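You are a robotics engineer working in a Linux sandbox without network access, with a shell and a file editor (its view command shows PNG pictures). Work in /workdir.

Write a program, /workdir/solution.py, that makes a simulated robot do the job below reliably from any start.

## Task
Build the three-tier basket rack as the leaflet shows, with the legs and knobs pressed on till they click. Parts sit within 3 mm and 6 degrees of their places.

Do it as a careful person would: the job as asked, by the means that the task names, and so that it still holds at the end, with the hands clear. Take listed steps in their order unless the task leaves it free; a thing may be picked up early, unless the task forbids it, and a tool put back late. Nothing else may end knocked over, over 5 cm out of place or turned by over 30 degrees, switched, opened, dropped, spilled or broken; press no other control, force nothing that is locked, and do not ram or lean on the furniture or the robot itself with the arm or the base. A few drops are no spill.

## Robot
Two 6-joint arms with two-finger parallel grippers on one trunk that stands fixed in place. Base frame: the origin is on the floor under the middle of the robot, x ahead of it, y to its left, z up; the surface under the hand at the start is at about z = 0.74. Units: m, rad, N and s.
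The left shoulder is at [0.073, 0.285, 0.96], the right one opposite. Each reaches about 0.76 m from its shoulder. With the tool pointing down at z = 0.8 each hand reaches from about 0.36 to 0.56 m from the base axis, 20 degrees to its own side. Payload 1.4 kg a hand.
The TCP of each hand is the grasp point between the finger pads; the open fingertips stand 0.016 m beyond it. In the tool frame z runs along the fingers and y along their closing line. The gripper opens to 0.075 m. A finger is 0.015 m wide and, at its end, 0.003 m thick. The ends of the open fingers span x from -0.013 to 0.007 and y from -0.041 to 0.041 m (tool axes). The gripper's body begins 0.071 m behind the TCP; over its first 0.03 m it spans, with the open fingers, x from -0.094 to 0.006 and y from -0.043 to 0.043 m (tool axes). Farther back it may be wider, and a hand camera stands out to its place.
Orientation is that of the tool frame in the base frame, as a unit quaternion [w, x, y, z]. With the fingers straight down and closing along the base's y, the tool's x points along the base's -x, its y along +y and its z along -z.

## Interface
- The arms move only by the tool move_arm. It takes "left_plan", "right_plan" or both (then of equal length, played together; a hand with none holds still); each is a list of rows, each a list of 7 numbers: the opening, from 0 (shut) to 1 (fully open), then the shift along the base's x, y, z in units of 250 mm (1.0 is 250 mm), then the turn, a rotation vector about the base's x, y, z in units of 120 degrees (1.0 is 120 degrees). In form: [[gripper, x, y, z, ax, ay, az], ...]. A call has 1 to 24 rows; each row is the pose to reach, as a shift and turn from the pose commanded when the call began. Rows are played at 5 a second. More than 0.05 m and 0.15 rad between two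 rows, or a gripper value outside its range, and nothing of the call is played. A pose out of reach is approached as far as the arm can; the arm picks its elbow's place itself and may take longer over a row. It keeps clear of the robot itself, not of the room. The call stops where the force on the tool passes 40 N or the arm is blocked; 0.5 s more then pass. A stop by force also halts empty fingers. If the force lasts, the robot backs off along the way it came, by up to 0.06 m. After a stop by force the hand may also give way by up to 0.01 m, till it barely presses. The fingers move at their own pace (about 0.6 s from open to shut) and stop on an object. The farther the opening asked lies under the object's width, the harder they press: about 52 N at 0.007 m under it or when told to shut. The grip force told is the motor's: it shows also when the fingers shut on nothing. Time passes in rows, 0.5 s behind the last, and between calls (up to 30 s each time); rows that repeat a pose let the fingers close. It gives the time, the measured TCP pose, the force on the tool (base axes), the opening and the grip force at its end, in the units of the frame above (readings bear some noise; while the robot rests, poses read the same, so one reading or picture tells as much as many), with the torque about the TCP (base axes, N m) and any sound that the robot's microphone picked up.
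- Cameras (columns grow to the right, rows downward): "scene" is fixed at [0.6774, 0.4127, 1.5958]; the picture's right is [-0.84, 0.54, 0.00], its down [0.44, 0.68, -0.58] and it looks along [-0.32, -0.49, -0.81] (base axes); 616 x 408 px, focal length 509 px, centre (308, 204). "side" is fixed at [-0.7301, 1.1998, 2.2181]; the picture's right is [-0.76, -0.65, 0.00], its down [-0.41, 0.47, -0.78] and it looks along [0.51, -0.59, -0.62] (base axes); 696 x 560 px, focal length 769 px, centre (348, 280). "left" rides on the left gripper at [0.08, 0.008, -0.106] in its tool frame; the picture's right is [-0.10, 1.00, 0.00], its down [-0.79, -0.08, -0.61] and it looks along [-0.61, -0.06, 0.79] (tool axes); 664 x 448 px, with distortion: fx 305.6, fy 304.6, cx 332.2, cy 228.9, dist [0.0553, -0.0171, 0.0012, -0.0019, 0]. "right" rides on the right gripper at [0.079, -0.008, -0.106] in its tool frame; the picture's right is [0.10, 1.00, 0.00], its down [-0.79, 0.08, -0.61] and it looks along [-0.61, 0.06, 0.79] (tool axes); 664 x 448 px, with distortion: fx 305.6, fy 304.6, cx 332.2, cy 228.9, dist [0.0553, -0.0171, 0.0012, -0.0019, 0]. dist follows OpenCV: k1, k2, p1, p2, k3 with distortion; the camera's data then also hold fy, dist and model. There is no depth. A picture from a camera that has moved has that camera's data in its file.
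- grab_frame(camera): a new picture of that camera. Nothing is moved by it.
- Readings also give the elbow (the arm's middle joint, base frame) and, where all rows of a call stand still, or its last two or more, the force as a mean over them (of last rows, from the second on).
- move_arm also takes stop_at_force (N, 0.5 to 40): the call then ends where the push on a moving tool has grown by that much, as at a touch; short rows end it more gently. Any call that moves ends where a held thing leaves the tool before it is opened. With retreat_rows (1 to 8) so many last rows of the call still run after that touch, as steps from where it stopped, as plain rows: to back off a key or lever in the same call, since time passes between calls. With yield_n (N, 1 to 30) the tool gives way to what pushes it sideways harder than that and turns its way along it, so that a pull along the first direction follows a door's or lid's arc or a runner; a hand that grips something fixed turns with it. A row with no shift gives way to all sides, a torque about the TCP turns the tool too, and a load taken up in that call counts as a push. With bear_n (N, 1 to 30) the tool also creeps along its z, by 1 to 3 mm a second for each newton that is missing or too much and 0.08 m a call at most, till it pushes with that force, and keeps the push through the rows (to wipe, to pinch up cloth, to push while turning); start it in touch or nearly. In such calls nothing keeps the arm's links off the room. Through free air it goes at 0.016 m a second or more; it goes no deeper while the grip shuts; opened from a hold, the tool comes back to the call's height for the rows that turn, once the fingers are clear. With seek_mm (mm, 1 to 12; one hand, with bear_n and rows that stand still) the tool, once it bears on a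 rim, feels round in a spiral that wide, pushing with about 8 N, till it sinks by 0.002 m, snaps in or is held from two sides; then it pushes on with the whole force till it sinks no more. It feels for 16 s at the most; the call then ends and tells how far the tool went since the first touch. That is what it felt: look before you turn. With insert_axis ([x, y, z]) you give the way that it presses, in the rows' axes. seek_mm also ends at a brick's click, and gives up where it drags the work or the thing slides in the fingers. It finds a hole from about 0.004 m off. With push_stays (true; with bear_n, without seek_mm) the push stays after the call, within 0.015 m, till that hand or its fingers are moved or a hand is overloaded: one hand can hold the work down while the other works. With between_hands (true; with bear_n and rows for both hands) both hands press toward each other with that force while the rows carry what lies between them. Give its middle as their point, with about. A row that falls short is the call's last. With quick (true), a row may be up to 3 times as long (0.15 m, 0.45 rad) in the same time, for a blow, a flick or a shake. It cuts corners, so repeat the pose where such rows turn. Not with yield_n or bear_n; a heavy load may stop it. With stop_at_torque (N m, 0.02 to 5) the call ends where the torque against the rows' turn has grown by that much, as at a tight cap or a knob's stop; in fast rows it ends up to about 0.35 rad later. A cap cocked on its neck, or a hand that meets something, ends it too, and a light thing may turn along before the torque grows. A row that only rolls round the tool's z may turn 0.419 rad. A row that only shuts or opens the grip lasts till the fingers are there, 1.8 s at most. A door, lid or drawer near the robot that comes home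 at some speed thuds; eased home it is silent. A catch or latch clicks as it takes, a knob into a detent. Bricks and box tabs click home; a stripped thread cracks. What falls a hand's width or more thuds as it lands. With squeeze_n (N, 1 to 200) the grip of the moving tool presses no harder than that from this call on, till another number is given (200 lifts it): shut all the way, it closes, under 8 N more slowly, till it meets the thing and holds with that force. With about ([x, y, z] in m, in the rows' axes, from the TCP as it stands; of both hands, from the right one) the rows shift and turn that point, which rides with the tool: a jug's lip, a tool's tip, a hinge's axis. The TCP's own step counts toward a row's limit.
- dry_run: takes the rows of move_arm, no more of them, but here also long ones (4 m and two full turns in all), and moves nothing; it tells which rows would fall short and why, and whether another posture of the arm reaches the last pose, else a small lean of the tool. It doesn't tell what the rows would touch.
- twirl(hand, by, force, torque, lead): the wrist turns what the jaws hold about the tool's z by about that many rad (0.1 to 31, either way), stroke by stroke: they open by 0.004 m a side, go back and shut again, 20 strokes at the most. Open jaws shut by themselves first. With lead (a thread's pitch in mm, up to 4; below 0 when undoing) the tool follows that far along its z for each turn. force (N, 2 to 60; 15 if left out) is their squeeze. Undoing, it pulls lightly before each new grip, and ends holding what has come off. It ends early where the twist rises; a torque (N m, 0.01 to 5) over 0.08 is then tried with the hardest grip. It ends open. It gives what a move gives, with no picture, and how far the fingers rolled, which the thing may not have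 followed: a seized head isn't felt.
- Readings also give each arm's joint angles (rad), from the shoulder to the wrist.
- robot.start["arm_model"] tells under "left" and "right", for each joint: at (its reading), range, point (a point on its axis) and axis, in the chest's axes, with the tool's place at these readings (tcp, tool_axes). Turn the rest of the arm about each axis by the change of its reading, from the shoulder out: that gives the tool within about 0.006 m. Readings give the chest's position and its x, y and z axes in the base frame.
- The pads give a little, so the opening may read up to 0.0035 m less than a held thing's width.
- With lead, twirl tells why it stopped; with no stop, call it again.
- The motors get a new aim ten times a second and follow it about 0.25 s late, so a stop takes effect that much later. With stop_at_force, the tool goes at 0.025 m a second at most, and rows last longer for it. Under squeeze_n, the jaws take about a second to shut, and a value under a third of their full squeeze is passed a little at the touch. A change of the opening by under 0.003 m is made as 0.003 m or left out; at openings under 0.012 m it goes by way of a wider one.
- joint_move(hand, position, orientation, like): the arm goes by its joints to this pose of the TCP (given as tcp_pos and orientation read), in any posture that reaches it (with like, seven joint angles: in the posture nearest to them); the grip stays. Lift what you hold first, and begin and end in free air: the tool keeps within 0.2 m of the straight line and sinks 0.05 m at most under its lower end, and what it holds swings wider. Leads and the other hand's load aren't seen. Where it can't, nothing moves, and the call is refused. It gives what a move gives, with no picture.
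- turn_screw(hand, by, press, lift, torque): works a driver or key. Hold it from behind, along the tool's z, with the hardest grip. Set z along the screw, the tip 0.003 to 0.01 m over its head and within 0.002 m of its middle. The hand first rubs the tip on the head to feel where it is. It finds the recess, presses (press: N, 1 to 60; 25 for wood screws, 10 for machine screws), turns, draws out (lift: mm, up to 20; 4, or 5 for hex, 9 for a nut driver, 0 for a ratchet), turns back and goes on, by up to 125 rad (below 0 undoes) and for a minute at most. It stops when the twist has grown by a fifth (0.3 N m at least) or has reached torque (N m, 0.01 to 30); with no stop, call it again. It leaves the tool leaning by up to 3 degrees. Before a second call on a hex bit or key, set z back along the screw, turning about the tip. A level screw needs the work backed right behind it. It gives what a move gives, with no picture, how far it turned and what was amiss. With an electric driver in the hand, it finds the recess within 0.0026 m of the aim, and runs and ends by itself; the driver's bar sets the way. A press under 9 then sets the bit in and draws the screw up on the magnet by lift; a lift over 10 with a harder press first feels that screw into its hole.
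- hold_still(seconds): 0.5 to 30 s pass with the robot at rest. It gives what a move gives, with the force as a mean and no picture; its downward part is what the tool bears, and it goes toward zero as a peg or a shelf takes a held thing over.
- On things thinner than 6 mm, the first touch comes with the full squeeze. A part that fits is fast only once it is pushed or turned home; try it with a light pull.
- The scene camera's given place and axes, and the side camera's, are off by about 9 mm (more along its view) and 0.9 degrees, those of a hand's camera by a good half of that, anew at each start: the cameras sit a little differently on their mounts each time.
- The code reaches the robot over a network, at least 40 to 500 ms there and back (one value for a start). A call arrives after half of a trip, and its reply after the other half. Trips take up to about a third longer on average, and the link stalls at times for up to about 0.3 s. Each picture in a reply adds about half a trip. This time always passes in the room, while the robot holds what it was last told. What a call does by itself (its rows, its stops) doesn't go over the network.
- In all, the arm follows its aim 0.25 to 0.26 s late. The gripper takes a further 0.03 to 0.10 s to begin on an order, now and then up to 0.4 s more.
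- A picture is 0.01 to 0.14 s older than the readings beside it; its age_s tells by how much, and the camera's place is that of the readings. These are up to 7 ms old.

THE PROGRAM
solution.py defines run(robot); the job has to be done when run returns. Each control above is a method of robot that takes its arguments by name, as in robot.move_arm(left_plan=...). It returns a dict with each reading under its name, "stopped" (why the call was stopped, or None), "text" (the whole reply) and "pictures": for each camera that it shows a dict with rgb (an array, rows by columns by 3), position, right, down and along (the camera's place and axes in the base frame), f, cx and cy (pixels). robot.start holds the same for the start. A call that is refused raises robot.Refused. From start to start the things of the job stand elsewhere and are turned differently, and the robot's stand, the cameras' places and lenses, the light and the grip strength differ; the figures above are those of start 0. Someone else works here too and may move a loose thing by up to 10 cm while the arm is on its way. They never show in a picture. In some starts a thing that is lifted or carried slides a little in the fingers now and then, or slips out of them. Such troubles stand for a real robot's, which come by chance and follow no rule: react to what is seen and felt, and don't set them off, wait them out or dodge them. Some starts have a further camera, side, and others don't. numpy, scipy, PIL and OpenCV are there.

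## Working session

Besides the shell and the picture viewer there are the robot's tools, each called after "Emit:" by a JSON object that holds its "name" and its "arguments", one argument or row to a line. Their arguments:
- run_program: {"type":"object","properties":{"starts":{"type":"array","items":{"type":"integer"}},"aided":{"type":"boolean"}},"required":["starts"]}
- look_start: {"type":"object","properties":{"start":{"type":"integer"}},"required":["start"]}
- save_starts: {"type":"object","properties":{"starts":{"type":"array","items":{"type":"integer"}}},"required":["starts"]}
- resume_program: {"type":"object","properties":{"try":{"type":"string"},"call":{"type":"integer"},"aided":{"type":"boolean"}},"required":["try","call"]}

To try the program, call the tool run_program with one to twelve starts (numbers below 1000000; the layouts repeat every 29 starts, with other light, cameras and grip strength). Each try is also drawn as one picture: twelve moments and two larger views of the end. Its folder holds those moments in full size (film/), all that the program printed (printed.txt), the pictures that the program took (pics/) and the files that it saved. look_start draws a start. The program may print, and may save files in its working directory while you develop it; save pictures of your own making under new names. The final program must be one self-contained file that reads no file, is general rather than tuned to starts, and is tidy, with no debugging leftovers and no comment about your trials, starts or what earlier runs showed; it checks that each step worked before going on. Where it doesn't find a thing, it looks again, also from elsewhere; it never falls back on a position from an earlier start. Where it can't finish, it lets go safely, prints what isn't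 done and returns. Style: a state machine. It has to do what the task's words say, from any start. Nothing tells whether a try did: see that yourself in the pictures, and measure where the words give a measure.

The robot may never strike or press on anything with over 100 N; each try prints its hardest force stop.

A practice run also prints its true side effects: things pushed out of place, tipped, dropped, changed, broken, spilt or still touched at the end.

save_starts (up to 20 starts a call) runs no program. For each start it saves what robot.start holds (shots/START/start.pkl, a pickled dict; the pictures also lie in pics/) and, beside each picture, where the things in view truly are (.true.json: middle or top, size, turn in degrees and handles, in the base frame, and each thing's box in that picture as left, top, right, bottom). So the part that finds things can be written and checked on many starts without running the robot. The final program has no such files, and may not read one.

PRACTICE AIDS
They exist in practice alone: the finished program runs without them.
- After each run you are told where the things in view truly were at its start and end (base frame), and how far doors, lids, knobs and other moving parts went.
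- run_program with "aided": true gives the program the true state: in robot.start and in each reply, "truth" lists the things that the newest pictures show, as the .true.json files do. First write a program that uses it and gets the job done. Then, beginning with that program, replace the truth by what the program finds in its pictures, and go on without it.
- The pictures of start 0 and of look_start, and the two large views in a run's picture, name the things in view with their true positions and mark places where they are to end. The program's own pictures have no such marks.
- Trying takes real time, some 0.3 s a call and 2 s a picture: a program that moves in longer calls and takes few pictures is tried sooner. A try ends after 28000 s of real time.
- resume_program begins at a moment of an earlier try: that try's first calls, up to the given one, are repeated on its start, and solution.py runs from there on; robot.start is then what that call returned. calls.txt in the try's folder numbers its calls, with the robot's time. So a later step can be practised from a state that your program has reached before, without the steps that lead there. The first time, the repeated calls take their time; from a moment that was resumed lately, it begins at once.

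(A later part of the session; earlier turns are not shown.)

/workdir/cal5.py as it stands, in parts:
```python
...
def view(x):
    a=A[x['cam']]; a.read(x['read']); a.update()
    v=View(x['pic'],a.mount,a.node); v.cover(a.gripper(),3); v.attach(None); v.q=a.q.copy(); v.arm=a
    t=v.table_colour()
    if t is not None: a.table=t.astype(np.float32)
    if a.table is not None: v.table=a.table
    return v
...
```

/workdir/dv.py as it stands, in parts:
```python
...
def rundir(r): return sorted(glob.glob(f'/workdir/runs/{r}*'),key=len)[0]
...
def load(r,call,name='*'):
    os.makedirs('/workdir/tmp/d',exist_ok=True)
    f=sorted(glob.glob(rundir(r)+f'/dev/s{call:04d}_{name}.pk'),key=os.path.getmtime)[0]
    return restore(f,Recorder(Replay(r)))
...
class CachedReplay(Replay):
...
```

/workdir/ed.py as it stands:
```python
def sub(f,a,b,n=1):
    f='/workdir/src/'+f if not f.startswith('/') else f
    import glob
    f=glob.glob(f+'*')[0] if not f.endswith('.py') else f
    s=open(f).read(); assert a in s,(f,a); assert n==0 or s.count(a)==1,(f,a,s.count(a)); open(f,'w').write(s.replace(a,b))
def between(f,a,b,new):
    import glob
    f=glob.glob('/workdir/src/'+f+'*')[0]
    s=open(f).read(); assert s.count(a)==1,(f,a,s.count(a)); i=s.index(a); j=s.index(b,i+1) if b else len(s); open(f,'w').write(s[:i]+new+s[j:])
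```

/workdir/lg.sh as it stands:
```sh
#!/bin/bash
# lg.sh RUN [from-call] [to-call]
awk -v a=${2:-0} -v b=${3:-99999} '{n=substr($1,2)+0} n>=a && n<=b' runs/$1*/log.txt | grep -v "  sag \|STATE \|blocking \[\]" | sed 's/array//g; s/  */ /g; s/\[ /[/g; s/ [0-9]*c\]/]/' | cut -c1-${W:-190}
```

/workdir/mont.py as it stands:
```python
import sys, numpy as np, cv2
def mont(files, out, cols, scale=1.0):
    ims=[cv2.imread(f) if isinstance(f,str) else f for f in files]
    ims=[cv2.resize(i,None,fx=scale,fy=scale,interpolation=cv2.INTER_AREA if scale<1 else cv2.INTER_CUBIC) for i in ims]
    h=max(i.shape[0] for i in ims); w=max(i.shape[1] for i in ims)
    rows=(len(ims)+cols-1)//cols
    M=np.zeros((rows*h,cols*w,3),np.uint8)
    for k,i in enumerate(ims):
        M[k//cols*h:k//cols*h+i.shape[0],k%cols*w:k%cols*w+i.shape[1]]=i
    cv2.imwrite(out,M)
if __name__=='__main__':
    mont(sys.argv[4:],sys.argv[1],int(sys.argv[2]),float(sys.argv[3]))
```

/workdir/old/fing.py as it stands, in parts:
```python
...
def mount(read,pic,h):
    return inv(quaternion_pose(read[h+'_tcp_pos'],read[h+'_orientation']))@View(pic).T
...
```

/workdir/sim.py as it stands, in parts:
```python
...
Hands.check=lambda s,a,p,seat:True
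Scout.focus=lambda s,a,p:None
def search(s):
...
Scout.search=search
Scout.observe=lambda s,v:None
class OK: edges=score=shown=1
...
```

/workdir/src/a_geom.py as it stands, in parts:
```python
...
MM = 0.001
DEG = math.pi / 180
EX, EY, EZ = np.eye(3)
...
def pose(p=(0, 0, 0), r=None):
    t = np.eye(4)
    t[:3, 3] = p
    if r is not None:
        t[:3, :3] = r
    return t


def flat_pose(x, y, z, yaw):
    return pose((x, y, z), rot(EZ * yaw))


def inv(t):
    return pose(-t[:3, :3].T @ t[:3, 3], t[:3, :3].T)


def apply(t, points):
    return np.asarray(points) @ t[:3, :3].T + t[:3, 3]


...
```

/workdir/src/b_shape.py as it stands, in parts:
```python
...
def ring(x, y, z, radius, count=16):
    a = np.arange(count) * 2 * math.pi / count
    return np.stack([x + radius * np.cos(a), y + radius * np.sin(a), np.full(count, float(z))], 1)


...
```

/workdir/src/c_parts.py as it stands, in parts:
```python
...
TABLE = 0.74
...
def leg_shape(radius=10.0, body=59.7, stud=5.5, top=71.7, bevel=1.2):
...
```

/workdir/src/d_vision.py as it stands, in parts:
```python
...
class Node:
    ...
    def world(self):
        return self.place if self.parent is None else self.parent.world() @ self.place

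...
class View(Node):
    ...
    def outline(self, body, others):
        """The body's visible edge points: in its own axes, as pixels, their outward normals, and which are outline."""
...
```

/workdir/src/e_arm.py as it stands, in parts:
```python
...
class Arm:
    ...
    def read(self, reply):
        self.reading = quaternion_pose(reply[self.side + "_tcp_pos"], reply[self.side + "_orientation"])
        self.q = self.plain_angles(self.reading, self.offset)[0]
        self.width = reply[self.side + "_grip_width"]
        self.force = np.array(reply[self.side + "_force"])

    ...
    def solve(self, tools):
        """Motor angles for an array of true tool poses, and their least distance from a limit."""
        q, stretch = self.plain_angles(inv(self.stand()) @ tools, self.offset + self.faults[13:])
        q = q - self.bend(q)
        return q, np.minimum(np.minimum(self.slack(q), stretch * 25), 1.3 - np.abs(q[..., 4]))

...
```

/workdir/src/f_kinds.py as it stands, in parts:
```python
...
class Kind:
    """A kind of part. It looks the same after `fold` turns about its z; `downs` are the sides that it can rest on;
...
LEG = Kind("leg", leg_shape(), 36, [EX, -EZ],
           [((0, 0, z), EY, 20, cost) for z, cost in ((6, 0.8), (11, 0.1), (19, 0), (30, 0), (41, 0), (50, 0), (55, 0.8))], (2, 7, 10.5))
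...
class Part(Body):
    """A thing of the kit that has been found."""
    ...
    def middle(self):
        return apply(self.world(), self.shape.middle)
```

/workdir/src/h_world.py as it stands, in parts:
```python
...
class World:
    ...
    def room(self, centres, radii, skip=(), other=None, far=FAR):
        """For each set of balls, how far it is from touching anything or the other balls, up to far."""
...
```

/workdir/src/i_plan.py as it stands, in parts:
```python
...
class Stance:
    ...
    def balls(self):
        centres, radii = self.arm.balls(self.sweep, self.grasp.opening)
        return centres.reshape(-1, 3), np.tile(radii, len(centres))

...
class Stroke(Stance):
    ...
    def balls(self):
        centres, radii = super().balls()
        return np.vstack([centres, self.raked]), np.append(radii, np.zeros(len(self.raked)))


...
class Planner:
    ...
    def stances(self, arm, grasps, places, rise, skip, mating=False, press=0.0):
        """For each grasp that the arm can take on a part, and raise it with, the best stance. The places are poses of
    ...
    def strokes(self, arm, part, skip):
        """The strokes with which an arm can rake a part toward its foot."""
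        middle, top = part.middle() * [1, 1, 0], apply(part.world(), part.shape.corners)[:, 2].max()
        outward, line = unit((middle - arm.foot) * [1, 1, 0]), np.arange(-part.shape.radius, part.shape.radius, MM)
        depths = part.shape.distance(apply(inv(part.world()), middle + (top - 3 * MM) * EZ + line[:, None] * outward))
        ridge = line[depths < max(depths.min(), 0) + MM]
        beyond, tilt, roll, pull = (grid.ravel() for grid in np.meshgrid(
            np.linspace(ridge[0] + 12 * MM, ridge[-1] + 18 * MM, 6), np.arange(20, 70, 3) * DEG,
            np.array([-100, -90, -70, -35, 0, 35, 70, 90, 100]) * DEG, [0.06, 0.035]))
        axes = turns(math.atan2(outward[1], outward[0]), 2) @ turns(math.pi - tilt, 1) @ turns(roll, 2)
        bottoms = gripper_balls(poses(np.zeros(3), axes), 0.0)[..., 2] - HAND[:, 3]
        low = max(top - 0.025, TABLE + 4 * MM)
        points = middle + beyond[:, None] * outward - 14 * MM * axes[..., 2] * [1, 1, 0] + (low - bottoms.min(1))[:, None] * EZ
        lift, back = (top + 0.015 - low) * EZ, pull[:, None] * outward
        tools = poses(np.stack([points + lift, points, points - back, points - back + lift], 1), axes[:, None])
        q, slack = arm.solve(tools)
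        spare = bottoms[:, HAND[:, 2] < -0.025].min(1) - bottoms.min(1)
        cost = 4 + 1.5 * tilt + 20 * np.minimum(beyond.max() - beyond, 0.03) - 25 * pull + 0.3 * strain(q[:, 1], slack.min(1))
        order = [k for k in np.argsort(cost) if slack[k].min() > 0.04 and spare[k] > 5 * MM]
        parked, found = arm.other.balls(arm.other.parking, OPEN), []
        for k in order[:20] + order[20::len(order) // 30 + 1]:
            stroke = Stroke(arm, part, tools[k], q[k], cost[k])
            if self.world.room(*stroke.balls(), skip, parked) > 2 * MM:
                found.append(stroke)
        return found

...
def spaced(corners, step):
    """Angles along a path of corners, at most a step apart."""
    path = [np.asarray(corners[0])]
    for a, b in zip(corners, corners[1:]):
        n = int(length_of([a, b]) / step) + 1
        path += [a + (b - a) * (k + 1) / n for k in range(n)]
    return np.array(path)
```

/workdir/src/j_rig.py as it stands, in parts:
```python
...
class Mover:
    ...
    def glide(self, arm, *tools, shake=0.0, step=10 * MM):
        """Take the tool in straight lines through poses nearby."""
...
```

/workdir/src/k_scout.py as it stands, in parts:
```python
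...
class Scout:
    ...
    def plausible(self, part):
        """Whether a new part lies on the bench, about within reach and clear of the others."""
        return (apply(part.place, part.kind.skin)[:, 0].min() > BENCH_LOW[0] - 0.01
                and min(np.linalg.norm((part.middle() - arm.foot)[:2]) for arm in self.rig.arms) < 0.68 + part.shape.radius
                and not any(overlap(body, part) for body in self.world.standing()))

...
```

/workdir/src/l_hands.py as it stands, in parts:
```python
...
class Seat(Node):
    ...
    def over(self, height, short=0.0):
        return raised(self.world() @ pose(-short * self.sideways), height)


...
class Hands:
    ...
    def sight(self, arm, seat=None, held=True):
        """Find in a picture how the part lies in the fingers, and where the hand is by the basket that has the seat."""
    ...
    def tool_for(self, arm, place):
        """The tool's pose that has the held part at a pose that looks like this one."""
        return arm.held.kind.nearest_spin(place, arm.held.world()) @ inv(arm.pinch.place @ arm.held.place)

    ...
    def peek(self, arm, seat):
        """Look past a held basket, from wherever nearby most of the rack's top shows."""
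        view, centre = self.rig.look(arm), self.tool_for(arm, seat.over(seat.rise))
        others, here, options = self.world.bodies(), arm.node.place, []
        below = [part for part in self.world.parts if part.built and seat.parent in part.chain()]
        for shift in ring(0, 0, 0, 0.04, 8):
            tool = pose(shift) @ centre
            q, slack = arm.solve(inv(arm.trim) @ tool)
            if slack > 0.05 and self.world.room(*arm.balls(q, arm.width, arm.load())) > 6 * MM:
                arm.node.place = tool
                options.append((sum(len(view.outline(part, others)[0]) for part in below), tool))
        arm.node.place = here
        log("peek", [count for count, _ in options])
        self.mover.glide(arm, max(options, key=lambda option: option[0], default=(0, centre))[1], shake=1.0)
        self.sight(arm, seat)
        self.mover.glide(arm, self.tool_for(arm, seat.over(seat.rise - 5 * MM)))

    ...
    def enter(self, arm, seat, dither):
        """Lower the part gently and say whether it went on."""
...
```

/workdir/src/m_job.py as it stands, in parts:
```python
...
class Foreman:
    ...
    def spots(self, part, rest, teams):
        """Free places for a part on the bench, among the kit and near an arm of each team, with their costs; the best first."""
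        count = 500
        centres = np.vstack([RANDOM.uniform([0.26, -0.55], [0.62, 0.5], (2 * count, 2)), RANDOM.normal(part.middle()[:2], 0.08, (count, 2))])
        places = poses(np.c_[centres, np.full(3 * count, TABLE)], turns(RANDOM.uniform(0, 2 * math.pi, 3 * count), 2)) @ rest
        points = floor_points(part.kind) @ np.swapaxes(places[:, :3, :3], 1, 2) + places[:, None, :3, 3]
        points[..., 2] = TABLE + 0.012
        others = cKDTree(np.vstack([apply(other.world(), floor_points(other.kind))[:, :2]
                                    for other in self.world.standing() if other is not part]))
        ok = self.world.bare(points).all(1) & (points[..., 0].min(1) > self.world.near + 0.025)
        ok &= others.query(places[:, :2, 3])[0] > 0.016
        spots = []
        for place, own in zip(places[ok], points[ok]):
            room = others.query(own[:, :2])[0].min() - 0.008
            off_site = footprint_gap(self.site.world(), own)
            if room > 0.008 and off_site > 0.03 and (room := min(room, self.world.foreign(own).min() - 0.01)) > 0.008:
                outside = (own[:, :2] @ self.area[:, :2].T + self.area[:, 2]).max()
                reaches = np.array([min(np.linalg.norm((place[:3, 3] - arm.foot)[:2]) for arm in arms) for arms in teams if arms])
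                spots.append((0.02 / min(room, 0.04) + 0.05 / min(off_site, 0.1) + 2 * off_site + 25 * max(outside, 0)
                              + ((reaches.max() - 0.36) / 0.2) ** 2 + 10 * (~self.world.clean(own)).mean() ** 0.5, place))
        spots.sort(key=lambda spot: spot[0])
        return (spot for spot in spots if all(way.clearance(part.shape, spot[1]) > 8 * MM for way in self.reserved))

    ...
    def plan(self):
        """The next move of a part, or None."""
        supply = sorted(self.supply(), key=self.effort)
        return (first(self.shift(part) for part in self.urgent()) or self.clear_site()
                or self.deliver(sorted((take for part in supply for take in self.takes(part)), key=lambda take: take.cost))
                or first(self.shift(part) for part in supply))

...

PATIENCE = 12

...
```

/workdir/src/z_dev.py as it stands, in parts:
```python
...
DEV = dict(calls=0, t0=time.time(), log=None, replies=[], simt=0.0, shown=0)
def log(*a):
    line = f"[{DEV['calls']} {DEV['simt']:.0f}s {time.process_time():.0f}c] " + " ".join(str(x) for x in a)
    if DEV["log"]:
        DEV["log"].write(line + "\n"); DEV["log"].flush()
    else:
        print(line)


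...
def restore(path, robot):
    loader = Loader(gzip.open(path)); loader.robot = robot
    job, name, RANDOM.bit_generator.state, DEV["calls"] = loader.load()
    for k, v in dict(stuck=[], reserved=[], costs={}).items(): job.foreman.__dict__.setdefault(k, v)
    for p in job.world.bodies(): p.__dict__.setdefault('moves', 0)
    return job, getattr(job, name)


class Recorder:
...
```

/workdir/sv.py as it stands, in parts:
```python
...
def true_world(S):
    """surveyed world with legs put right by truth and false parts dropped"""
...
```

```bash
cd /workdir && sed -n 1,140p src/c_parts.py | grep -n -A12 "def leg_shape\|^FINGER = \|def knob_shape" && cat > t14.py <<'EOF'
exec(open('sv.py').read())
job=true_world(23); W=job.world; P=job.mover.planner; W.parts=[]; W.unknown[:]=False; W.field=None
arm=W.arms[0]
def table(kind,strokes=False):
    for r in (0.66,0.67,0.68,0.69,0.70,0.71,0.72,0.73):
        row=[]
        for phi in (0,10,20,30,45,60,90,120,135,150,160,170,180):
            rest=kind.rests[0]; y0=math.atan2(rest[1,2],rest[0,2])
            part=Part(kind,'white',flat_pose(arm.foot[0]+r*math.cos(-.3),arm.foot[1]+r*math.sin(-.3),TABLE,-.3+phi*DEG-y0)@rest)
            if strokes:
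                st=P.strokes(arm,part,[part])
                row.append(f"{st[0].cost:.1f}/{(apply(st[0].tool,EZ*.014)-part.middle())@[math.cos(-.3),math.sin(-.3),0]*1e3:<3.0f}" if st else '   -   ')
            else:
                st=P.stances(arm,kind.grasps,part.place@kind.spins,0.02,[part])
                row.append(f"{st[0].cost:.1f}/{apply(st[0].grasp.tool,[-.002,0,.003])[2]*1e3:<3.0f}" if st else '   -   ')
        print(r,' '.join(row))
table(LEG); print()
K=Kind("leg", leg_shape(), 36, [EX, -EZ],[((0, 0, z), EY, 20, cost) for z, cost in ((6, 0.8), (11, 0.1), (19, 0), (30, 0), (41, 0), (50, 0), (55, 0.8))]+[((0,0,3),EY,20,1.5),((0,0,68),EY,11,1.5)], (2, 7, 10.5))
print(len(LEG.grasps),len(K.grasps)); table(K); print(); table(LEG,True)
EOF
python3 t14.py
```

```text
41:def leg_shape(radius=10.0, body=59.7, stud=5.5, top=71.7, bevel=1.2):
42-    s = Shape(1.5)
43-    s.cylinder(0, 0, (0, body), radius)
44-    s.cylinder(0, 0, (body, top - bevel), stud, (True, False))
45-    s.circle(0, 0, 0, 7.2)
46-    s.cylinder(0, 0, (top - bevel, top), stud - bevel, (False, True))
47-    return s.finish()
48-
49-
50:def knob_shape(radius=10.8, side=16.0, top=24.0):
51-    s = Shape(1.0)
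52-    s.cylinder(0, 0, (0, side), radius, (True, False))
53-    s.dome(side, radius, top - side)
54-    return s.finish()
55-
56-
57-def divider_shape(half=60.6, thick=1.5, top=34.0, tab=46.0, tab_foot=22.0, tab_top=16.0):
58-    s = Shape(2.0)
59-    s.box((-half, half), (-thick, thick), (0, top), edges=False)
60-    grip = [(-tab_foot, top), (tab_foot, top), (tab_top, tab), (-tab_top, tab)]
61-    s.prism(*[[(x, y, z) for x, z in grip] for y in (-thick, thick)], edges=False)
62-    side = [(half, 0), (half, top), (tab_foot, top), (tab_top, tab)]
--
102:FINGER = np.array([(-62, -78.0, 7.7, 4.1, 26.2), (-50, -65.0, 7.56, 2.9, 21.28), (-40, -54.0, 7.45, 1.95, 17.18),
103-                   (-30, -43.25, 7.34, 1.0, 13.09), (-20, -32.65, 7.23, 0, 8.99), (-13, -28.15, 7.15, 0, 6.24),
104-                   (-5, -23.05, 7.07, 0, 4.84), (3, -17.75, 6.98, 0, 3.5), (10, -11.35, 6.9, 0, 2.31),
105-                   (13.6, -8.2, 6.75, 0, 1.7)])
106-
107-
108-def finger_shape(side):
109-    s = Shape(1.0)
110-    cuts = [[(x, side * y, z) for x, y in ((back, inner), (back, outer), (front, outer), (front, inner))]
111-            for z, back, front, inner, outer in FINGER]
112-    for k, (near, far) in enumerate(zip(cuts, cuts[1:])):
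113-        s.prism(near, far, edges=False)
114-        if 0 < k < 8:
0.66 1.5/7   2.2/2   2.3/2      -       -       -       -       -       -       -       -       -    2.4/59 
0.67 2.3/2      -       -       -       -       -       -       -       -       -       -       -       -   
0.68    -       -       -       -       -       -       -       -       -       -       -       -       -   
0.69    -       -       -       -       -       -       -       -       -       -       -       -       -   
0.7    -       -       -       -       -       -       -       -       -       -       -       -       -   
0.71    -       -       -       -       -       -       -       -       -       -       -       -       -   
0.72    -       -       -       -       -       -       -       -       -       -       -       -       -   
0.73    -       -       -       -       -       -       -       -       -       -       -       -       -   

826 937
0.66 1.5/7   2.2/2   2.3/2      -       -       -       -       -       -       -       -       -    2.4/59 
0.67 2.3/2   3.0/-1     -       -       -       -       -       -       -       -       -       -       -   
0.68    -       -       -       -       -       -       -       -       -       -       -       -       -   
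0.69    -       -       -       -       -       -       -       -       -       -       -       -       -   
0.7    -       -       -       -       -       -       -       -       -       -       -       -       -   
0.71    -       -       -       -       -       -       -       -       -       -       -       -       -   
0.72    -       -       -       -       -       -       -       -       -       -       -       -       -   
0.73    -       -       -       -       -       -       -       -       -       -       -       -       -   

0.66 3.7/42  3.7/42  3.7/42  3.7/34  3.6/29  3.6/27  3.6/26  3.6/27  3.6/29  3.7/34  3.7/42  3.8/54  3.8/54 
0.67 3.8/42  3.8/42  3.8/42  3.7/34  3.7/29  3.7/27  3.7/26  3.7/27  3.7/29  3.7/34  3.8/42  4.0/54  4.0/54 
0.68 3.9/42  3.9/42  3.9/42  3.8/34  3.8/29  3.8/27  3.8/26  3.8/27  3.8/29  3.8/34  3.9/42  4.1/-13 4.1/-13
0.69 4.0/-25 4.0/-25 4.1/42  4.0/34  3.9/29  3.9/27  3.9/26  3.9/27  3.9/29  4.0/34  4.1/42  4.1/-13 4.1/-13
0.7 4.1/-25 4.1/-25 4.2/-13 4.1/34  4.0/29  4.0/27  4.0/26  4.0/27  4.0/29  4.1/34  4.2/-13 4.2/-13 4.2/-13
0.71 4.2/-25 4.2/-25 4.3/-13 4.3/27  4.2/18  4.2/27  4.2/26  4.2/27  4.2/18  4.3/27  4.3/-13 4.3/-13 4.3/-13
0.72 4.3/-25 4.3/-25 4.4/-13 4.5/-5  4.4/18  4.4/17  4.4/18  4.4/17  4.4/18  4.5/-5  4.4/-13 4.4/-13 4.4/-13
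0.73 4.4/-25 4.4/-25 4.5/-13 4.6/-5  4.6/6   4.6/7   4.6/9   4.6/7   4.6/6   4.6/-5  4.5/-13 4.5/-13 4.5/-13
```

```bash
cd /workdir && cat > e2.py <<'EOF'
from ed import *
sub('i_','''        beyond, tilt, roll, pull = (grid.ravel() for grid in np.meshgrid(
            np.linspace(ridge[0] + 12 * MM, ridge[-1] + 18 * MM, 6), np.arange(20, 70, 3) * DEG,
            np.array([-100, -90, -70, -35, 0, 35, 70, 90, 100]) * DEG, [0.06, 0.035]))
''','''        hollows = [at for at in ridge[0] + [0.012, 0.025, 0.05] if at < ridge[-1] and np.interp(at, line, depths) > 5 * MM]
        beyond, tilt, roll, pull = (grid.ravel() for grid in np.meshgrid(
            hollows + list(ridge[-1] + np.array([1, 5, 9, 13, 18]) * MM), np.arange(20, 70, 3) * DEG,
            np.array([-100, -90, -70, -35, 0, 35, 70, 90, 100]) * DEG, [0.06, 0.035]))
''')
sub('k_','< 0.68 + part.shape.radius','< 0.71 + part.shape.radius')
between('l_','        for shift in ring(0, 0, 0, 0.04, 8):','        self.sight(arm, seat)\n        self.mover.glide(arm, self.tool_for(arm, seat.over(seat.rise - 5','''        for shift in np.vstack([ring(0, 0, 0, radius, 12) for radius in (0.04, 0.06, 0.08, 0.1)]):
            q, slack = arm.solve(inv(arm.trim) @ pose(np.outer([0.5, 1], shift)[1]) @ centre)
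            if slack > 0.05 and self.world.room(*arm.balls(spaced([arm.q, q], 0.03), arm.width, arm.load()))[1:].min() > 6 * MM:
                arm.node.place = pose(shift) @ centre
                count = sum(len(view.outline(part, others)[0]) for part in below)
                options.append((min(count, 550) - 2500 * np.linalg.norm(shift), arm.node.place))
        arm.node.place = here
        log("peek", max([round(count) for count, _ in options] + [-999]))
        self.mover.glide(arm, max(options, key=lambda option: option[0], default=(0, centre))[1], shake=1.0)
''')
sub('l_','pose(np.outer([0.5, 1], shift)[1])','pose(shift)')
sub('m_','''            if room > 0.008 and off_site > 0.03 and (room''','''            tried = any(np.linalg.norm(place[:3, 3] - failed.place[:3, 3]) < part.shape.radius for failed in self.failures
                        if isinstance(failed.at, Seat))
            if room > 0.008 and off_site > 0.03 and not tried and (room''')
sub('m_','PATIENCE = 12','PATIENCE = 15')
EOF
python3 e2.py; sed -i 's/Scout.focus=lambda s,a,p:None/Scout.focus=lambda s,a,p,l=0:None/; s/Scout.observe=lambda s,v:None/Scout.observe=lambda s,v,f=None:None/' sim.py; sed -i '/^table(LEG); print()/d; /^K=Kind/d; s/^print(len(LEG.grasps).*/table(LEG,True)/' t14.py; python3 t14.py; W=150 ./lg.sh 023_start23 500 660
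```

```text
0.66 3.7/42  3.7/42  3.7/42  3.7/34  3.6/29  3.6/27  3.6/26  3.6/27  3.6/29  3.7/34  3.7/42  3.8/54  3.8/54 
0.67 3.8/42  3.8/42  3.8/42  3.7/34  3.7/29  3.7/27  3.7/26  3.7/27  3.7/29  3.7/34  3.8/42  4.0/54  4.0/54 
0.68 3.9/42  3.9/42  3.9/42  3.8/34  3.8/29  3.8/27  3.8/26  3.8/27  3.8/29  3.8/34  3.9/42  4.1/49  4.1/49 
0.69 4.1/37  4.1/37  4.1/37  4.0/34  3.9/29  3.9/27  3.9/26  3.9/27  3.9/29  4.0/34  4.1/37  4.3/45  4.3/45 
0.7 4.3/37  4.3/37  4.3/37  4.1/29  4.0/29  4.0/27  4.0/26  4.0/27  4.0/29  4.1/29  4.3/37  4.5/37  4.5/37 
0.71 4.5/25  4.5/25  4.5/25  4.3/25  4.2/20  4.2/27  4.2/26  4.2/27  4.2/20  4.3/25  4.5/25     -       -   
0.72    -       -       -    4.5/17  4.4/16  4.4/18  4.4/17  4.4/18  4.4/16  4.5/17     -       -       -   
0.73    -       -       -       -       -    4.7/10  4.6/9   4.7/10     -       -       -       -       -   
[503 1165s] held leg shown 0.55 score 0.77 edges 0.96 [-2.7 -0.1 1.71 0.09 0.59 0.05]
[503 1165s] rack shown 0.84 score 0.95 edges 0.92 [([2.49, 0.84, -0. , -0. , 0. , -0.07]), ([-0.62, -0.21, 0.91, 0.01, -0.09, -0.03])]
[505 1168s] held leg shown 0.55 score 0.82 edges 0.97 [0.04 0. -0.1 -0.04 0.05 -0.05]
[505 1168s] rack shown 0.76 score 0.95 edges 0.92 [([-0.26, 0.04, 0. , -0. , -0. , -0.11]), ([0.06, -0.01, -0.36, 0.05, -0.02, 0.01])]
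[505 1168s] aligned [-0.22 0.34 -3.14 -0.05 -0.14 0. ]
[506 1171s] down [-0.47 -1.1 0.35 -0.52 -0.21 0. ] [1.4 0.6 2. ]
[507 1174s] nudged [-0.19 -0.55 0.75 -0.47 0.04 0. ] [-4.1 0.6 -0.1]
[508 1174s] rack shown 0.70 score 0.96 edges 0.93 [([-0.31, -0.57, -0. , 0. , 0. , 0.08]), ([0.08, 0.14, 0.36, -0.07, -0.02, -0. ])]
[508 1174s] seen [0.3 0.02 1.14 -0.55 -0.01 0. ]
[509 1176s] TEXT heard: snap
[509 1176s] pressed 19 1 [0.59 0.41 -0.13 -0.46 -0.19 0. ]
[511 1179s] PLAN white leg l c1.2 at[436. 334. 760.] tilt27 -> SEAT l c1.7 at[527. -146. 825.] tilt63 grasp [-11. 0. 43.] [0.89 0. -0.45]
[513 1185s] focus leg shown 1.00 score 0.98
[513 1185s] restance [-0.02 1.41 0. -0. -0. 0.03]
[514 1188s] at grasp [1.03 0.87 2.14 0.03 -0.56 0.12]
[515 1190s] closed 18.700000000000003 20.0
[519 1199s] held leg shown 0.69 score 0.79 edges 0.95 [-0.92 -0.04 1.77 0.02 1.31 0. ]
[519 1199s] rack shown 0.18 score 0.95 edges 0.92 [([-0.16, -1.41, 0. , -0. , -0. , 0.88]), ([0.04, 0.35, -2.04, 0.15, 0.03, -0.03])]
[521 1202s] held leg shown 0.69 score 0.70 edges 0.91 [0.06 0. -0.12 -0. 0.11 -0. ]
[521 1202s] rack shown 0.20 score 0.95 edges 0.92 [([0.55, 0.14, 0. , -0. , 0. , 0.12]), ([-0.14, -0.04, -0.03, 0.03, -0.02, 0.01])]
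[521 1202s] aligned [-1.33 1.73 -2.31 0.39 0.25 -0. ]
[523 1205s] held leg shown 0.69 score 0.71 edges 0.92 [0.13 0. -0.02 0.01 -0.75 -0.02]
[523 1205s] rack shown 0.20 score 0.96 edges 0.94 [([0.18, -0.01, -0. , 0. , 0. , -0.02]), ([-0.05, 0. , 0.21, 0.01, -0.01, 0. ])]
[523 1205s] aligned [-0.81 1.44 -1.83 0.08 0.09 -0. ]
[525 1208s] held leg shown 0.69 score 0.71 edges 0.93 [0.03 0. 0.05 -0. -0.42 -0. ]
[525 1208s] rack shown 0.20 score 0.93 edges 0.89 [([-1.21, 0.6 , 0. , -0. , 0. , -0.28]), ([0.3 , -0.15, -0.27, 0.01, -0.1 , -0. ])]
[525 1208s] aligned [2.58 -1.92 -0.16 -0.04 -0.31 0. ]
[526 1211s] down [-0.49 -0.64 0.15 0.01 -0.04 0. ] [-3.4 2.9 3.8]
[527 1213s] nudged [0.39 0.15 1.39 0.03 -0.06 0. ] [-1.2 0.8 -0.3]
[528 1213s] rack shown 0.18 score 0.94 edges 0.90 [([0.13, 0.74, -0. , 0. , 0. , -0.45]), ([-0.03, -0.19, 0.28, -0.05, 0.01, 0.02])]
[528 1213s] seen [0.23 0.34 1.83 -0.04 -0.07 0. ]
[529 1217s] TEXT heard: snap
[529 1217s] pressed 19 1 [0.84 1.87 -0.18 0.08 -0.03 -0. ]
[531 1220s] PLAN white leg l c0.6 at[424. 246. 760.] tilt0 -> pass l c0.2 at[456. 149. 838.] tilt40 r c0.4 at[443. 120. 844.] tilt69 -> SEAT r c0.2 at
[534 1228s] focus leg shown 1.00 score 0.91
[534 1228s] restance [0.58 -0.14 0. 0. -0. -0.17]
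[535 1232s] at grasp [0.77 -0.66 -0.8 -0.34 -0.27 -0.23]
[536 1233s] closed 18.700000000000003 20.0
[539 1240s] held leg shown 0.73 score 0.81 edges 0.86 [-0.83 -0.12 2.33 0.07 -0.52 0.16]
[542 1247s] pass fit [-0.11 -1.47 6.41 0.1 -0.01 0.05] shown 0.77 score 0.41 edges 0.83
[543 1250s] at grasp [-0.62 -0.08 1.49 0.07 0.01 0.17]
[544 1251s] closed 18.5 20.0
[550 1263s] held leg shown 0.64 score 0.81 edges 0.82 [3.86 0.02 -3.98 0.36 -2.16 -0.1 ]
[550 1263s] rack shown 0.71 score 0.81 edges 0.69 [([0.26, 1.47, 0. , 0. , -0. , -0.22]), ([-0.07, -0.37, -0.09, -0.17, 0.15, -0.01])]
[552 1267s] held leg shown 0.63 score 0.78 edges 0.77 [-1.23 0.03 -0.74 0.02 2.05 -0.01]
[552 1267s] rack shown 0.64 score 0.79 edges 0.67 [([-0.7 , 0.53, -0. , 0. , -0. , -0.08]), ([0.17, -0.13, 0.38, -0.02, -0.03, -0.01])]
[552 1267s] aligned [-1.75 -1.85 0.53 -0.77 1.95 -0. ]
[554 1271s] held leg shown 0.64 score 0.81 edges 0.81 [1.41 -0.09 0.54 -0.19 -2.22 0.06]
[554 1271s] rack shown 0.66 score 0.81 edges 0.70 [([0.27, -0.61, 0. , 0. , 0. , -0.04]), ([-0.07, 0.15, -0.15, -0.16, -0.07, 0.01])]
[554 1271s] aligned [1.81 0.34 -0.19 0.93 -2.28 0. ]
[556 1274s] held leg shown 0.64 score 0.80 edges 0.80 [0.23 -0.01 -0.25 -0.03 -0.2 0.01]
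[556 1274s] rack shown 0.64 score 0.77 edges 0.64 [([-0.11, 0.19, -0. , -0. , 0. , -0.16]), ([0.03, -0.05, 0.08, 0.03, -0.06, -0. ])]
[556 1274s] aligned [0.09 -0.39 -1.05 0.06 0.26 -0. ]
[557 1277s] down [0.51 0.53 13.86 -0.13 -0.12 0. ] [0.4 0.7 11.1]
[558 1280s] nudged [-0.45 -1.17 12.96 0.01 -0.33 0. ] [-2.9 -1.1 6.1]
[559 1280s] rack shown 0.64 score 0.79 edges 0.68 [([-0.12, -0.47, -0. , 0. , 0. , 0.03]), ([0.03, 0.12, 0.51, -0.03, -0.07, 0. ])]
[559 1280s] seen [-0.47 -0.86 13.56 0.04 -0.32 0. ]
[561 1283s] held leg shown 0.64 score 0.80 edges 0.79 [0.49 -0.05 -0.53 -0.07 -0.38 0.03]
[561 1283s] rack shown 0.69 score 0.79 edges 0.67 [([0.14, 0.06, 0. , 0. , 0. , -0.02]), ([-0.04, -0.01, -0.41, -0.15, -0.02, 0. ])]
[563 1286s] held leg shown 0.64 score 0.81 edges 0.81 [0.28 -0.03 -0.28 -0.04 -0.27 0.01]
[563 1286s] rack shown 0.64 score 0.79 edges 0.67 [([0.4 , -0.25, -0. , 0. , 0. , -0.18]), ([-0.1 , 0.06, 0.14, -0.07, -0.08, 0.01])]
[563 1286s] aligned [-1.42 -1.17 -0.76 -0.07 0.29 -0. ]
[565 1289s] held leg shown 0.64 score 0.81 edges 0.81 [0.28 -0. -0.3 0. -0.21 -0. ]
[565 1289s] rack shown 0.67 score 0.80 edges 0.69 [([-0.12, -0.1 , 0. , 0. , 0. , -0.02]), ([0.03, 0.02, -0.05, -0.05, -0.1 , -0. ])]
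[565 1289s] aligned [1.71 0.86 -0.05 0.14 -0.11 0. ]
[567 1293s] held leg shown 0.64 score 0.81 edges 0.81 [0.32 -0.03 -0.35 -0.02 -0.31 0.01]
[567 1293s] rack shown 0.66 score 0.78 edges 0.67 [([0.26, -0.37, -0. , 0. , 0. , -0.16]), ([-0.07, 0.09, 0.15, -0.05, -0.04, 0.01])]
[567 1293s] aligned [1.3 0.79 -0.03 0.29 -0.39 0. ]
[568 1295s] down [0.24 1.35 14.51 0.12 -0.19 0. ] [-0.1 0.2 11.3]
[569 1298s] nudged [0.08 1.8 14.88 0.31 -0.5 0. ] [-2.3 -1.4 6.8]
[570 1298s] rack shown 0.66 score 0.79 edges 0.68 [([-0.55, -0.03, -0. , 0. , 0. , 0.02]), ([0.14, 0.01, 0.81, 0.01, -0.1 , -0.01])]
[570 1298s] seen [0.57 1.55 15.84 0.36 -0.54 0. ]
[572 1301s] held leg shown 0.64 score 0.81 edges 0.81 [-0.05 0.03 0.08 0.01 0.05 -0.01]
[572 1301s] rack shown 0.69 score 0.81 edges 0.70 [([0.59, -0.53, 0. , 0. , 0. , -0.17]), ([-0.15, 0.13, -0.9 , -0.21, -0.02, 0.02])]
[574 1304s] held leg shown 0.64 score 0.81 edges 0.82 [-0.03 -0.02 0.02 -0.03 0.07 0.01]
[574 1304s] rack shown 0.65 score 0.80 edges 0.69 [([-0.1 , -0.53, -0. , 0. , 0. , 0.03]), ([0.02, 0.13, 0.41, -0.02, -0.09, 0. ])]
[574 1304s] aligned [-0.6 1.63 0.51 0.16 -0.05 -0. ]
[576 1308s] held leg shown 0.64 score 0.80 edges 0.80 [0.34 -0.02 -0.38 -0.05 -0.35 0.02]
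[576 1308s] rack shown 0.63 score 0.80 edges 0.69 [([0.29, -0.8 , 0. , 0. , -0. , -0.15]), ([-0.07, 0.2 , -0.12, -0.12, 0.01, 0.02])]
[576 1308s] aligned [-1.19 -0.84 -1.13 -0.15 0.14 -0. ]
[578 1311s] held leg shown 0.64 score 0.81 edges 0.81 [0.44 -0.04 -0.46 -0. -0.36 0.01]
[578 1311s] rack shown 0.64 score 0.79 edges 0.67 [([-0.06, 0.01, -0. , 0. , 0. , -0.04]), ([0.01, -0. , 0.04, -0.06, -0.05, -0. ])]
[578 1311s] aligned [-0.26 0.28 0.57 0.16 -0.15 0. ]
[579 1314s] down [-1.54 0.14 13.08 0.03 -0.06 0. ] [-0.8 -1.6 8.8]
[580 1316s] nudged [-1.6 -0.81 12.48 0.09 -0.28 0. ] [-2.6 -1.3 5.8]
[581 1316s] rack shown 0.63 score 0.79 edges 0.67 [([-0.2 , -0.29, -0. , 0. , 0. , -0.03]), ([0.05, 0.07, 0.49, -0.03, -0.13, 0. ])]
[581 1316s] seen [-1.38 -0.8 13.11 0.08 -0.42 0. ]
[583 1319s] held leg shown 0.64 score 0.80 edges 0.80 [0.2 -0.01 -0.24 -0.01 -0.17 0. ]
[583 1319s] rack shown 0.69 score 0.78 edges 0.65 [([-0.25, -0.08, 0. , 0. , 0. , -0.15]), ([0.06, 0.02, -0.29, -0.16, -0.04, 0. ])]
[585 1323s] held leg shown 0.64 score 0.80 edges 0.80 [0.15 -0.01 -0.15 -0.03 -0.12 0.01]
[585 1323s] rack shown 0.64 score 0.81 edges 0.70 [([0.06, -0.53, -0. , 0. , 0. , 0.04]), ([-0.02, 0.13, 0.18, -0.04, -0.02, 0.01])]
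[585 1323s] aligned [-0.74 0.17 -0.73 0.03 0.44 -0. ]
[586 1326s] down [-0.61 -0.37 12.83 0.25 -0.1 0. ] [3.8 1. 10.9]
[587 1328s] nudged [-0.28 -1.23 12.92 0.42 -0.3 0. ] [-0.5 -0.1 8.4]
[588 1328s] rack shown 0.64 score 0.79 edges 0.67 [([0. , -0.46, -0. , 0. , 0. , -0.15]), ([-0. , 0.12, 0.38, -0.11, -0.04, 0.01])]
[588 1328s] seen [-0.24 -1.14 13.47 0.34 -0.21 0. ]
[590 1331s] held leg shown 0.64 score 0.79 edges 0.78 [0.27 -0.02 -0.32 0.01 -0.21 0. ]
[590 1331s] rack shown 0.69 score 0.81 edges 0.69 [([-0.23, -0.08, 0. , 0. , 0. , 0.08]), ([0.06, 0.02, -0.49, -0.12, -0.08, -0. ])]
[592 1334s] held leg shown 0.64 score 0.80 edges 0.79 [0.33 -0.01 -0.38 -0.01 -0.29 0. ]
[592 1334s] rack shown 0.64 score 0.79 edges 0.67 [([0.2 , -0.2 , 0. , 0. , 0. , -0.14]), ([-0.05, 0.05, -0.02, -0.04, -0.09, 0.01])]
[592 1334s] aligned [-2.8 -1.41 -0.65 -0.04 0.22 -0. ]
[594 1338s] held leg shown 0.64 score 0.79 edges 0.80 [0.29 -0.04 -0.3 -0.03 -0.29 0.01]
[594 1338s] rack shown 0.66 score 0.79 edges 0.68 [([-0.05, -0.25, -0. , 0. , 0. , -0.05]), ([0.01, 0.06, 0.16, -0.12, -0.03, 0. ])]
[594 1338s] aligned [1.8 0.57 -0.14 -0.11 -0.4 0. ]
[596 1341s] held leg shown 0.64 score 0.81 edges 0.82 [0.3 0.01 -0.31 0.05 -0.24 -0.01]
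[596 1341s] rack shown 0.65 score 0.79 edges 0.67 [([0.59, -1.33, 0. , 0. , 0. , -0.22]), ([-0.15, 0.33, -0.1 , -0.03, -0.04, 0.03])]
[596 1341s] aligned [-0.46 0.81 0.22 -0.17 0.21 -0. ]
[597 1344s] down [1.55 0.53 14.29 0.12 0.03 -0. ] [1. 1.6 12.1]
[598 1346s] nudged [1.5 0.87 14.66 0.29 -0.28 0. ] [-2.6 -0.6 7.2]
[599 1346s] rack shown 0.66 score 0.80 edges 0.68 [([-0.48, -0.22, -0. , 0. , 0. , -0.1 ]), ([0.12, 0.06, 0.47, 0.02, -0.1 , -0. ])]
[599 1346s] seen [1.94 0.76 15.5 0.29 -0.42 0. ]
[600 1349s] PRINT the leg won't go on
[600 1349s] PLAN white leg r c0.0 at[418. -154. 861.] tilt15 -> SEAT r c0.1 at[410. 27. 829.] tilt15 grasp [3. 0. 48.] [0.25 -0. -0.97]
[602 1353s] held leg shown 0.66 score 0.51 edges 0.75 [-5.67 0.54 6.92 0.53 5.7 -0.06]
[603 1356s] PRINT the leg has slid in the fingers
[603 1356s] PLAN white leg r c0.0 at[411. 27. 867.] tilt15 -> SEAT r c1.1 at[404. 21. 834.] tilt20 grasp [-5. -1. 52.] [0.35 0.01 -0.94]
[605 1359s] held leg shown 0.66 score 0.47 edges 0.72 [-0.52 0.16 0.72 0.09 0.26 -0.07]
[605 1359s] rack shown 0.45 score 0.86 edges 0.78 [([-0.41, 1.18, 0. , -0. , 0. , -0.25]), ([0.1 , -0.29, -1.21, 0.07, 0.02, -0. ])]
[607 1362s] held leg shown 0.66 score 0.47 edges 0.73 [0. -0.02 -0.08 0.12 0.09 -0.04]
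[607 1362s] rack shown 0.40 score 0.85 edges 0.75 [([-0.41, 0.37, 0. , 0. , 0. , 0.25]), ([0.1 , -0.09, -0.52, -0.01, -0.08, -0. ])]
[607 1362s] aligned [0.33 -0.6 -2.5 -0.56 0.12 0. ]
[608 1365s] down [0.51 1.13 0.5 -0.01 -0.06 0. ] [0.4 0. 2. ]
[609 1368s] nudged [0.04 -0.53 0.3 -0.18 0.14 0. ] [0.3 0.4 0. ]
[610 1368s] rack shown 0.38 score 0.84 edges 0.73 [([-0.57, -0.7 , -0. , -0. , -0. , 0.1 ]), ([0.14, 0.18, 0.29, 0.06, 0.07, 0.01])]
[610 1368s] seen [1.29 1.11 0.09 -0.26 0.13 0. ]
[611 1371s] TEXT heard: snap
[611 1371s] pressed 19 1 [-0.3 -0.34 -1.73 -0.65 0.46 0. ]
[613 1374s] missing [('leg', 'white')]
[616 1382s] missing [('leg', 'white')]
[619 1390s] missing [('leg', 'white')]
[621 1396s] missing [('leg', 'white')]
[623 1403s] missing [('leg', 'white')]
[626 1410s] missing [('leg', 'white')]
[629 1418s] missing [('leg', 'white')]
[631 1422s] missing [('leg', 'white')]
[633 1428s] PLAN white leg l c0.6 at[502. 132. 760.] tilt9 -> pass l c0.3 at[364. 72. 840.] tilt45 r c0.9 at[353. 37. 851.] tilt72 -> SEAT r c0.2 at[4
[635 1435s] focus leg shown 1.00 score 0.95
[635 1435s] restance [-4.24 5.41 0. -0. 0. 0.33]
[636 1438s] at grasp [-1.64 0.74 -2.57 0.05 0.25 -0.04]
[637 1439s] closed 18.700000000000003 20.0
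[641 1447s] held leg shown 0.53 score 0.17 edges 0.76 [-0.8 -0.13 1.15 0.09 -0.23 0.14]
[644 1454s] pass fit [0. 0. 0. 0. 0. 0.] shown 0.10 score 0.36 edges 0.50
[644 1454s] PRINT the right hand can't make out the leg
[644 1454s] PLAN white leg l c0.0 at[363. 73. 838.] tilt45 -> pass l c0.1 at[331. -41. 831.] tilt64 r c0.5 at[325. -73. 855.] tilt52 -> SEAT r c0.2 at
[647 1463s] held leg shown 0.53 score 0.56 edges 0.94 [-0.31 -0.11 0.55 0. -0.16 -0.34]
[649 1467s] pass fit [-1.16 5.32 2.92 0.09 0.02 0.03] shown 0.59 score 0.66 edges 0.75
[650 1471s] at grasp [-0.42 -0.21 -0.25 -0.09 0.11 0.11]
[651 1472s] closed 18.5 20.0
[656 1484s] held leg shown 0.64 score 0.82 edges 0.84 [2.11 -0.02 -2.15 -0.2 -2.6 0.06]
[656 1484s] rack shown 0.65 score 0.83 edges 0.73 [([0.65, -1.38, -0. , 0. , -0. , 0.4 ]), ([-0.16, 0.34, 0.47, -0.09, 0.03, 0.02])]
[658 1488s] held leg shown 0.64 score 0.81 edges 0.82 [0.28 -0.06 -0.32 -0.04 -0.25 0.02]
[658 1488s] rack shown 0.56 score 0.80 edges 0.68 [([-0.06, 0.4 , -0. , 0. , -0. , -0.04]), ([0.01, -0.1 , 1.02, -0.09, 0.19, -0. ])]
[658 1488s] aligned [-0.27 0.11 -0.62 -0.12 -0.17 0. ]
[659 1491s] down [2.06 0.96 13.77 0.09 -0.59 0. ] [0.8 0.5 11.3]
[660 1493s] nudged [2.31 0.99 14.17 0.24 -0.79 0. ] [-1.5 -0.3 7.5]
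```

```bash
cd /workdir && ls runs/023_start23/dev/ | grep -E "v0(539|542|550|552|556|596|602|607|656)_" && python3 - <<'EOF'
import cv2,glob,numpy as np
ims=[]
for c in (550,596,607,656):
    f=sorted(glob.glob(f'/workdir/runs/023_start23/dev/v{c:04d}_*.jpg'))[-1]
    im=cv2.imread(f); ims.append(cv2.resize(im[60:480,300:700],None,fx=1.3,fy=1.3))
cv2.imwrite('/workdir/tmp/a.png',np.vstack([np.hstack(ims[:2]),np.hstack(ims[2:])]))
EOF
```

```text
v0539_22.jpg
v0542_23.jpg
v0550_24.jpg
v0552_25.jpg
v0556_27.jpg
v0596_45.jpg
v0602_47.jpg
v0607_49.jpg
v0656_55.jpg
```

View /workdir/tmp/a.png

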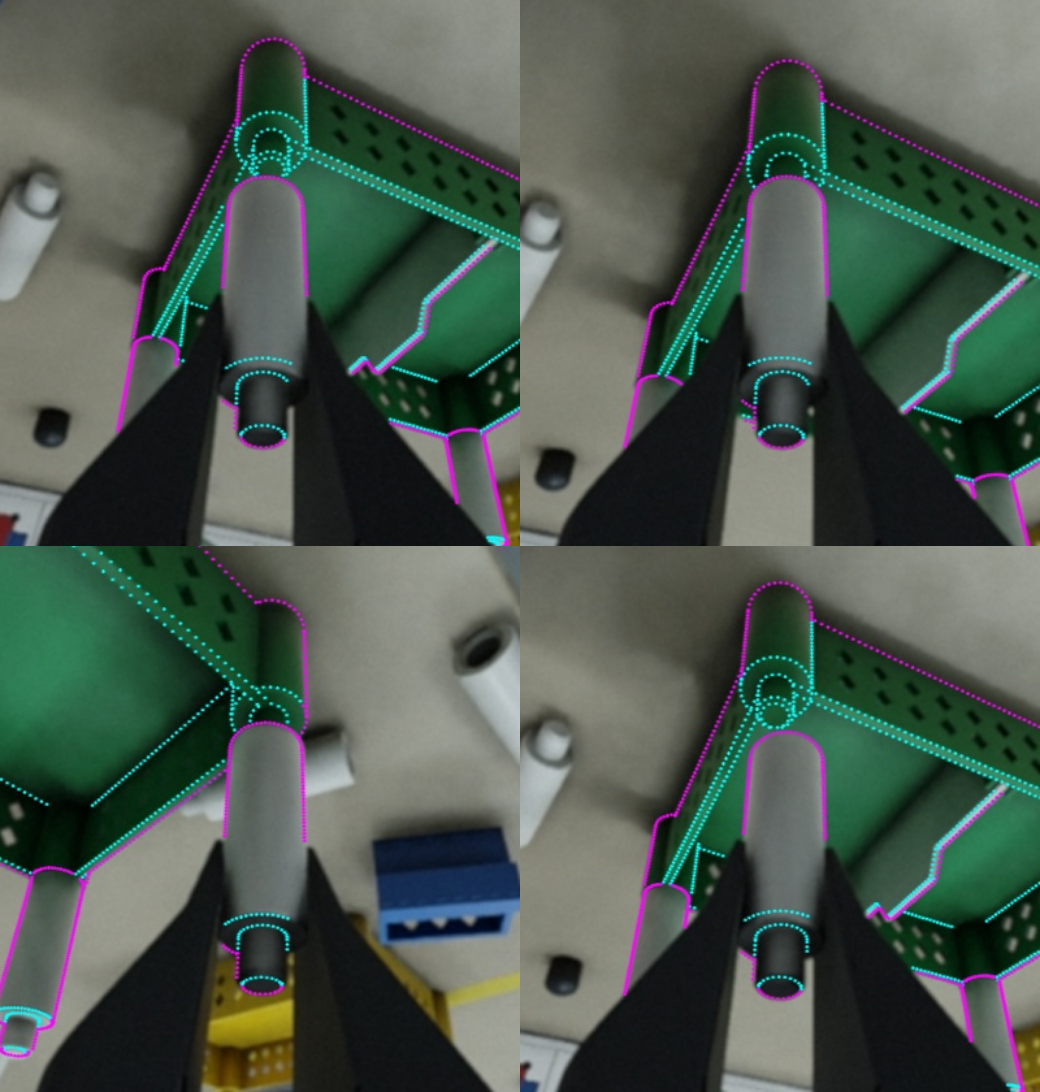

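```bash
cd /workdir && ls -d runs/01[5-9]* runs/02* | tr '\n' ' '; cat > t15.py <<'EOF'
exec(open('dv.py').read())
import io
DATA=[]
def collect(r):
    fs=sorted(glob.glob(rundir(r)+'/dev/s*_put.pk'))
    for f in fs:
        try: job,state=restore(f,Recorder(CachedReplay(r)))
        except Exception as e: continue
        st=job.plan.put; arm=st.arm
        if not st.at.parent or not st.at.clicks or not arm.held: continue
        rec=dict(run=r,call=DEV['calls'],kind=arm.held.kind.name,prior=arm.pinch.place.copy(),part=arm.held.place.copy(),sights=[],enters=[],passed=bool(job.plan.give))
        H=job.hands; sight=H.sight; enter=H.enter; look=job.rig.look
        def s2(a,seat=None,held=True):
            sight(a,seat,held); rec['sights'].append((DEV['calls'],held,a.pinch.place.copy(),a.node.place.copy(),st.at.world()))
        def e2(a,seat,d):
            ok=enter(a,seat,d); rec['enters'].append(ok); rec['last']=(a.node.place.copy(),seat.world(),a.pinch.place.copy(),a.mount.copy())
            if ok: raise SystemExit
            return ok
        H.sight=s2; H.enter=e2; DEV['log']=io.StringIO()
        try: state()
        except (Trouble,SystemExit) as e: pass
        DEV['log']=None
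        rec['file']=f
        if rec['enters']: DATA.append(rec)
for r in sys.argv[1:]:
    collect(r); pickle.dump(DATA,open(f'tmp/ins_{sys.argv[1]}.pk','wb'))
EOF
(python3 t15.py 023_start23 023_start20 023_start18 023_start17 &  python3 t15.py 023_start24 023_start3 023_start5 023_start8; wait) 2>&1 | tail -5; ls tmp/ins_*
```

```text
runs/015_start17 runs/016_start17 runs/017_start0 runs/018_start0 runs/019_start0 runs/019_start11 runs/019_start12 runs/019_start17 runs/019_start3 runs/019_start5 runs/019_start8 runs/019_start9 runs/020_start1 runs/020_start10 runs/020_start13 runs/020_start14 runs/020_start2 runs/020_start4 runs/020_start6 runs/020_start7 runs/021_start15 runs/021_start16 runs/021_start18 runs/021_start19 runs/021_start20 runs/021_start21 runs/021_start22 runs/022_start23 runs/022_start24 runs/022_start25 runs/022_start26 runs/022_start27 runs/022_start28 runs/023_start17 runs/023_start18 runs/023_start20 runs/023_start23 runs/023_start24 runs/023_start3 runs/023_start5 runs/023_start8 tmp/ins_023_start23.pk
tmp/ins_023_start24.pk
```

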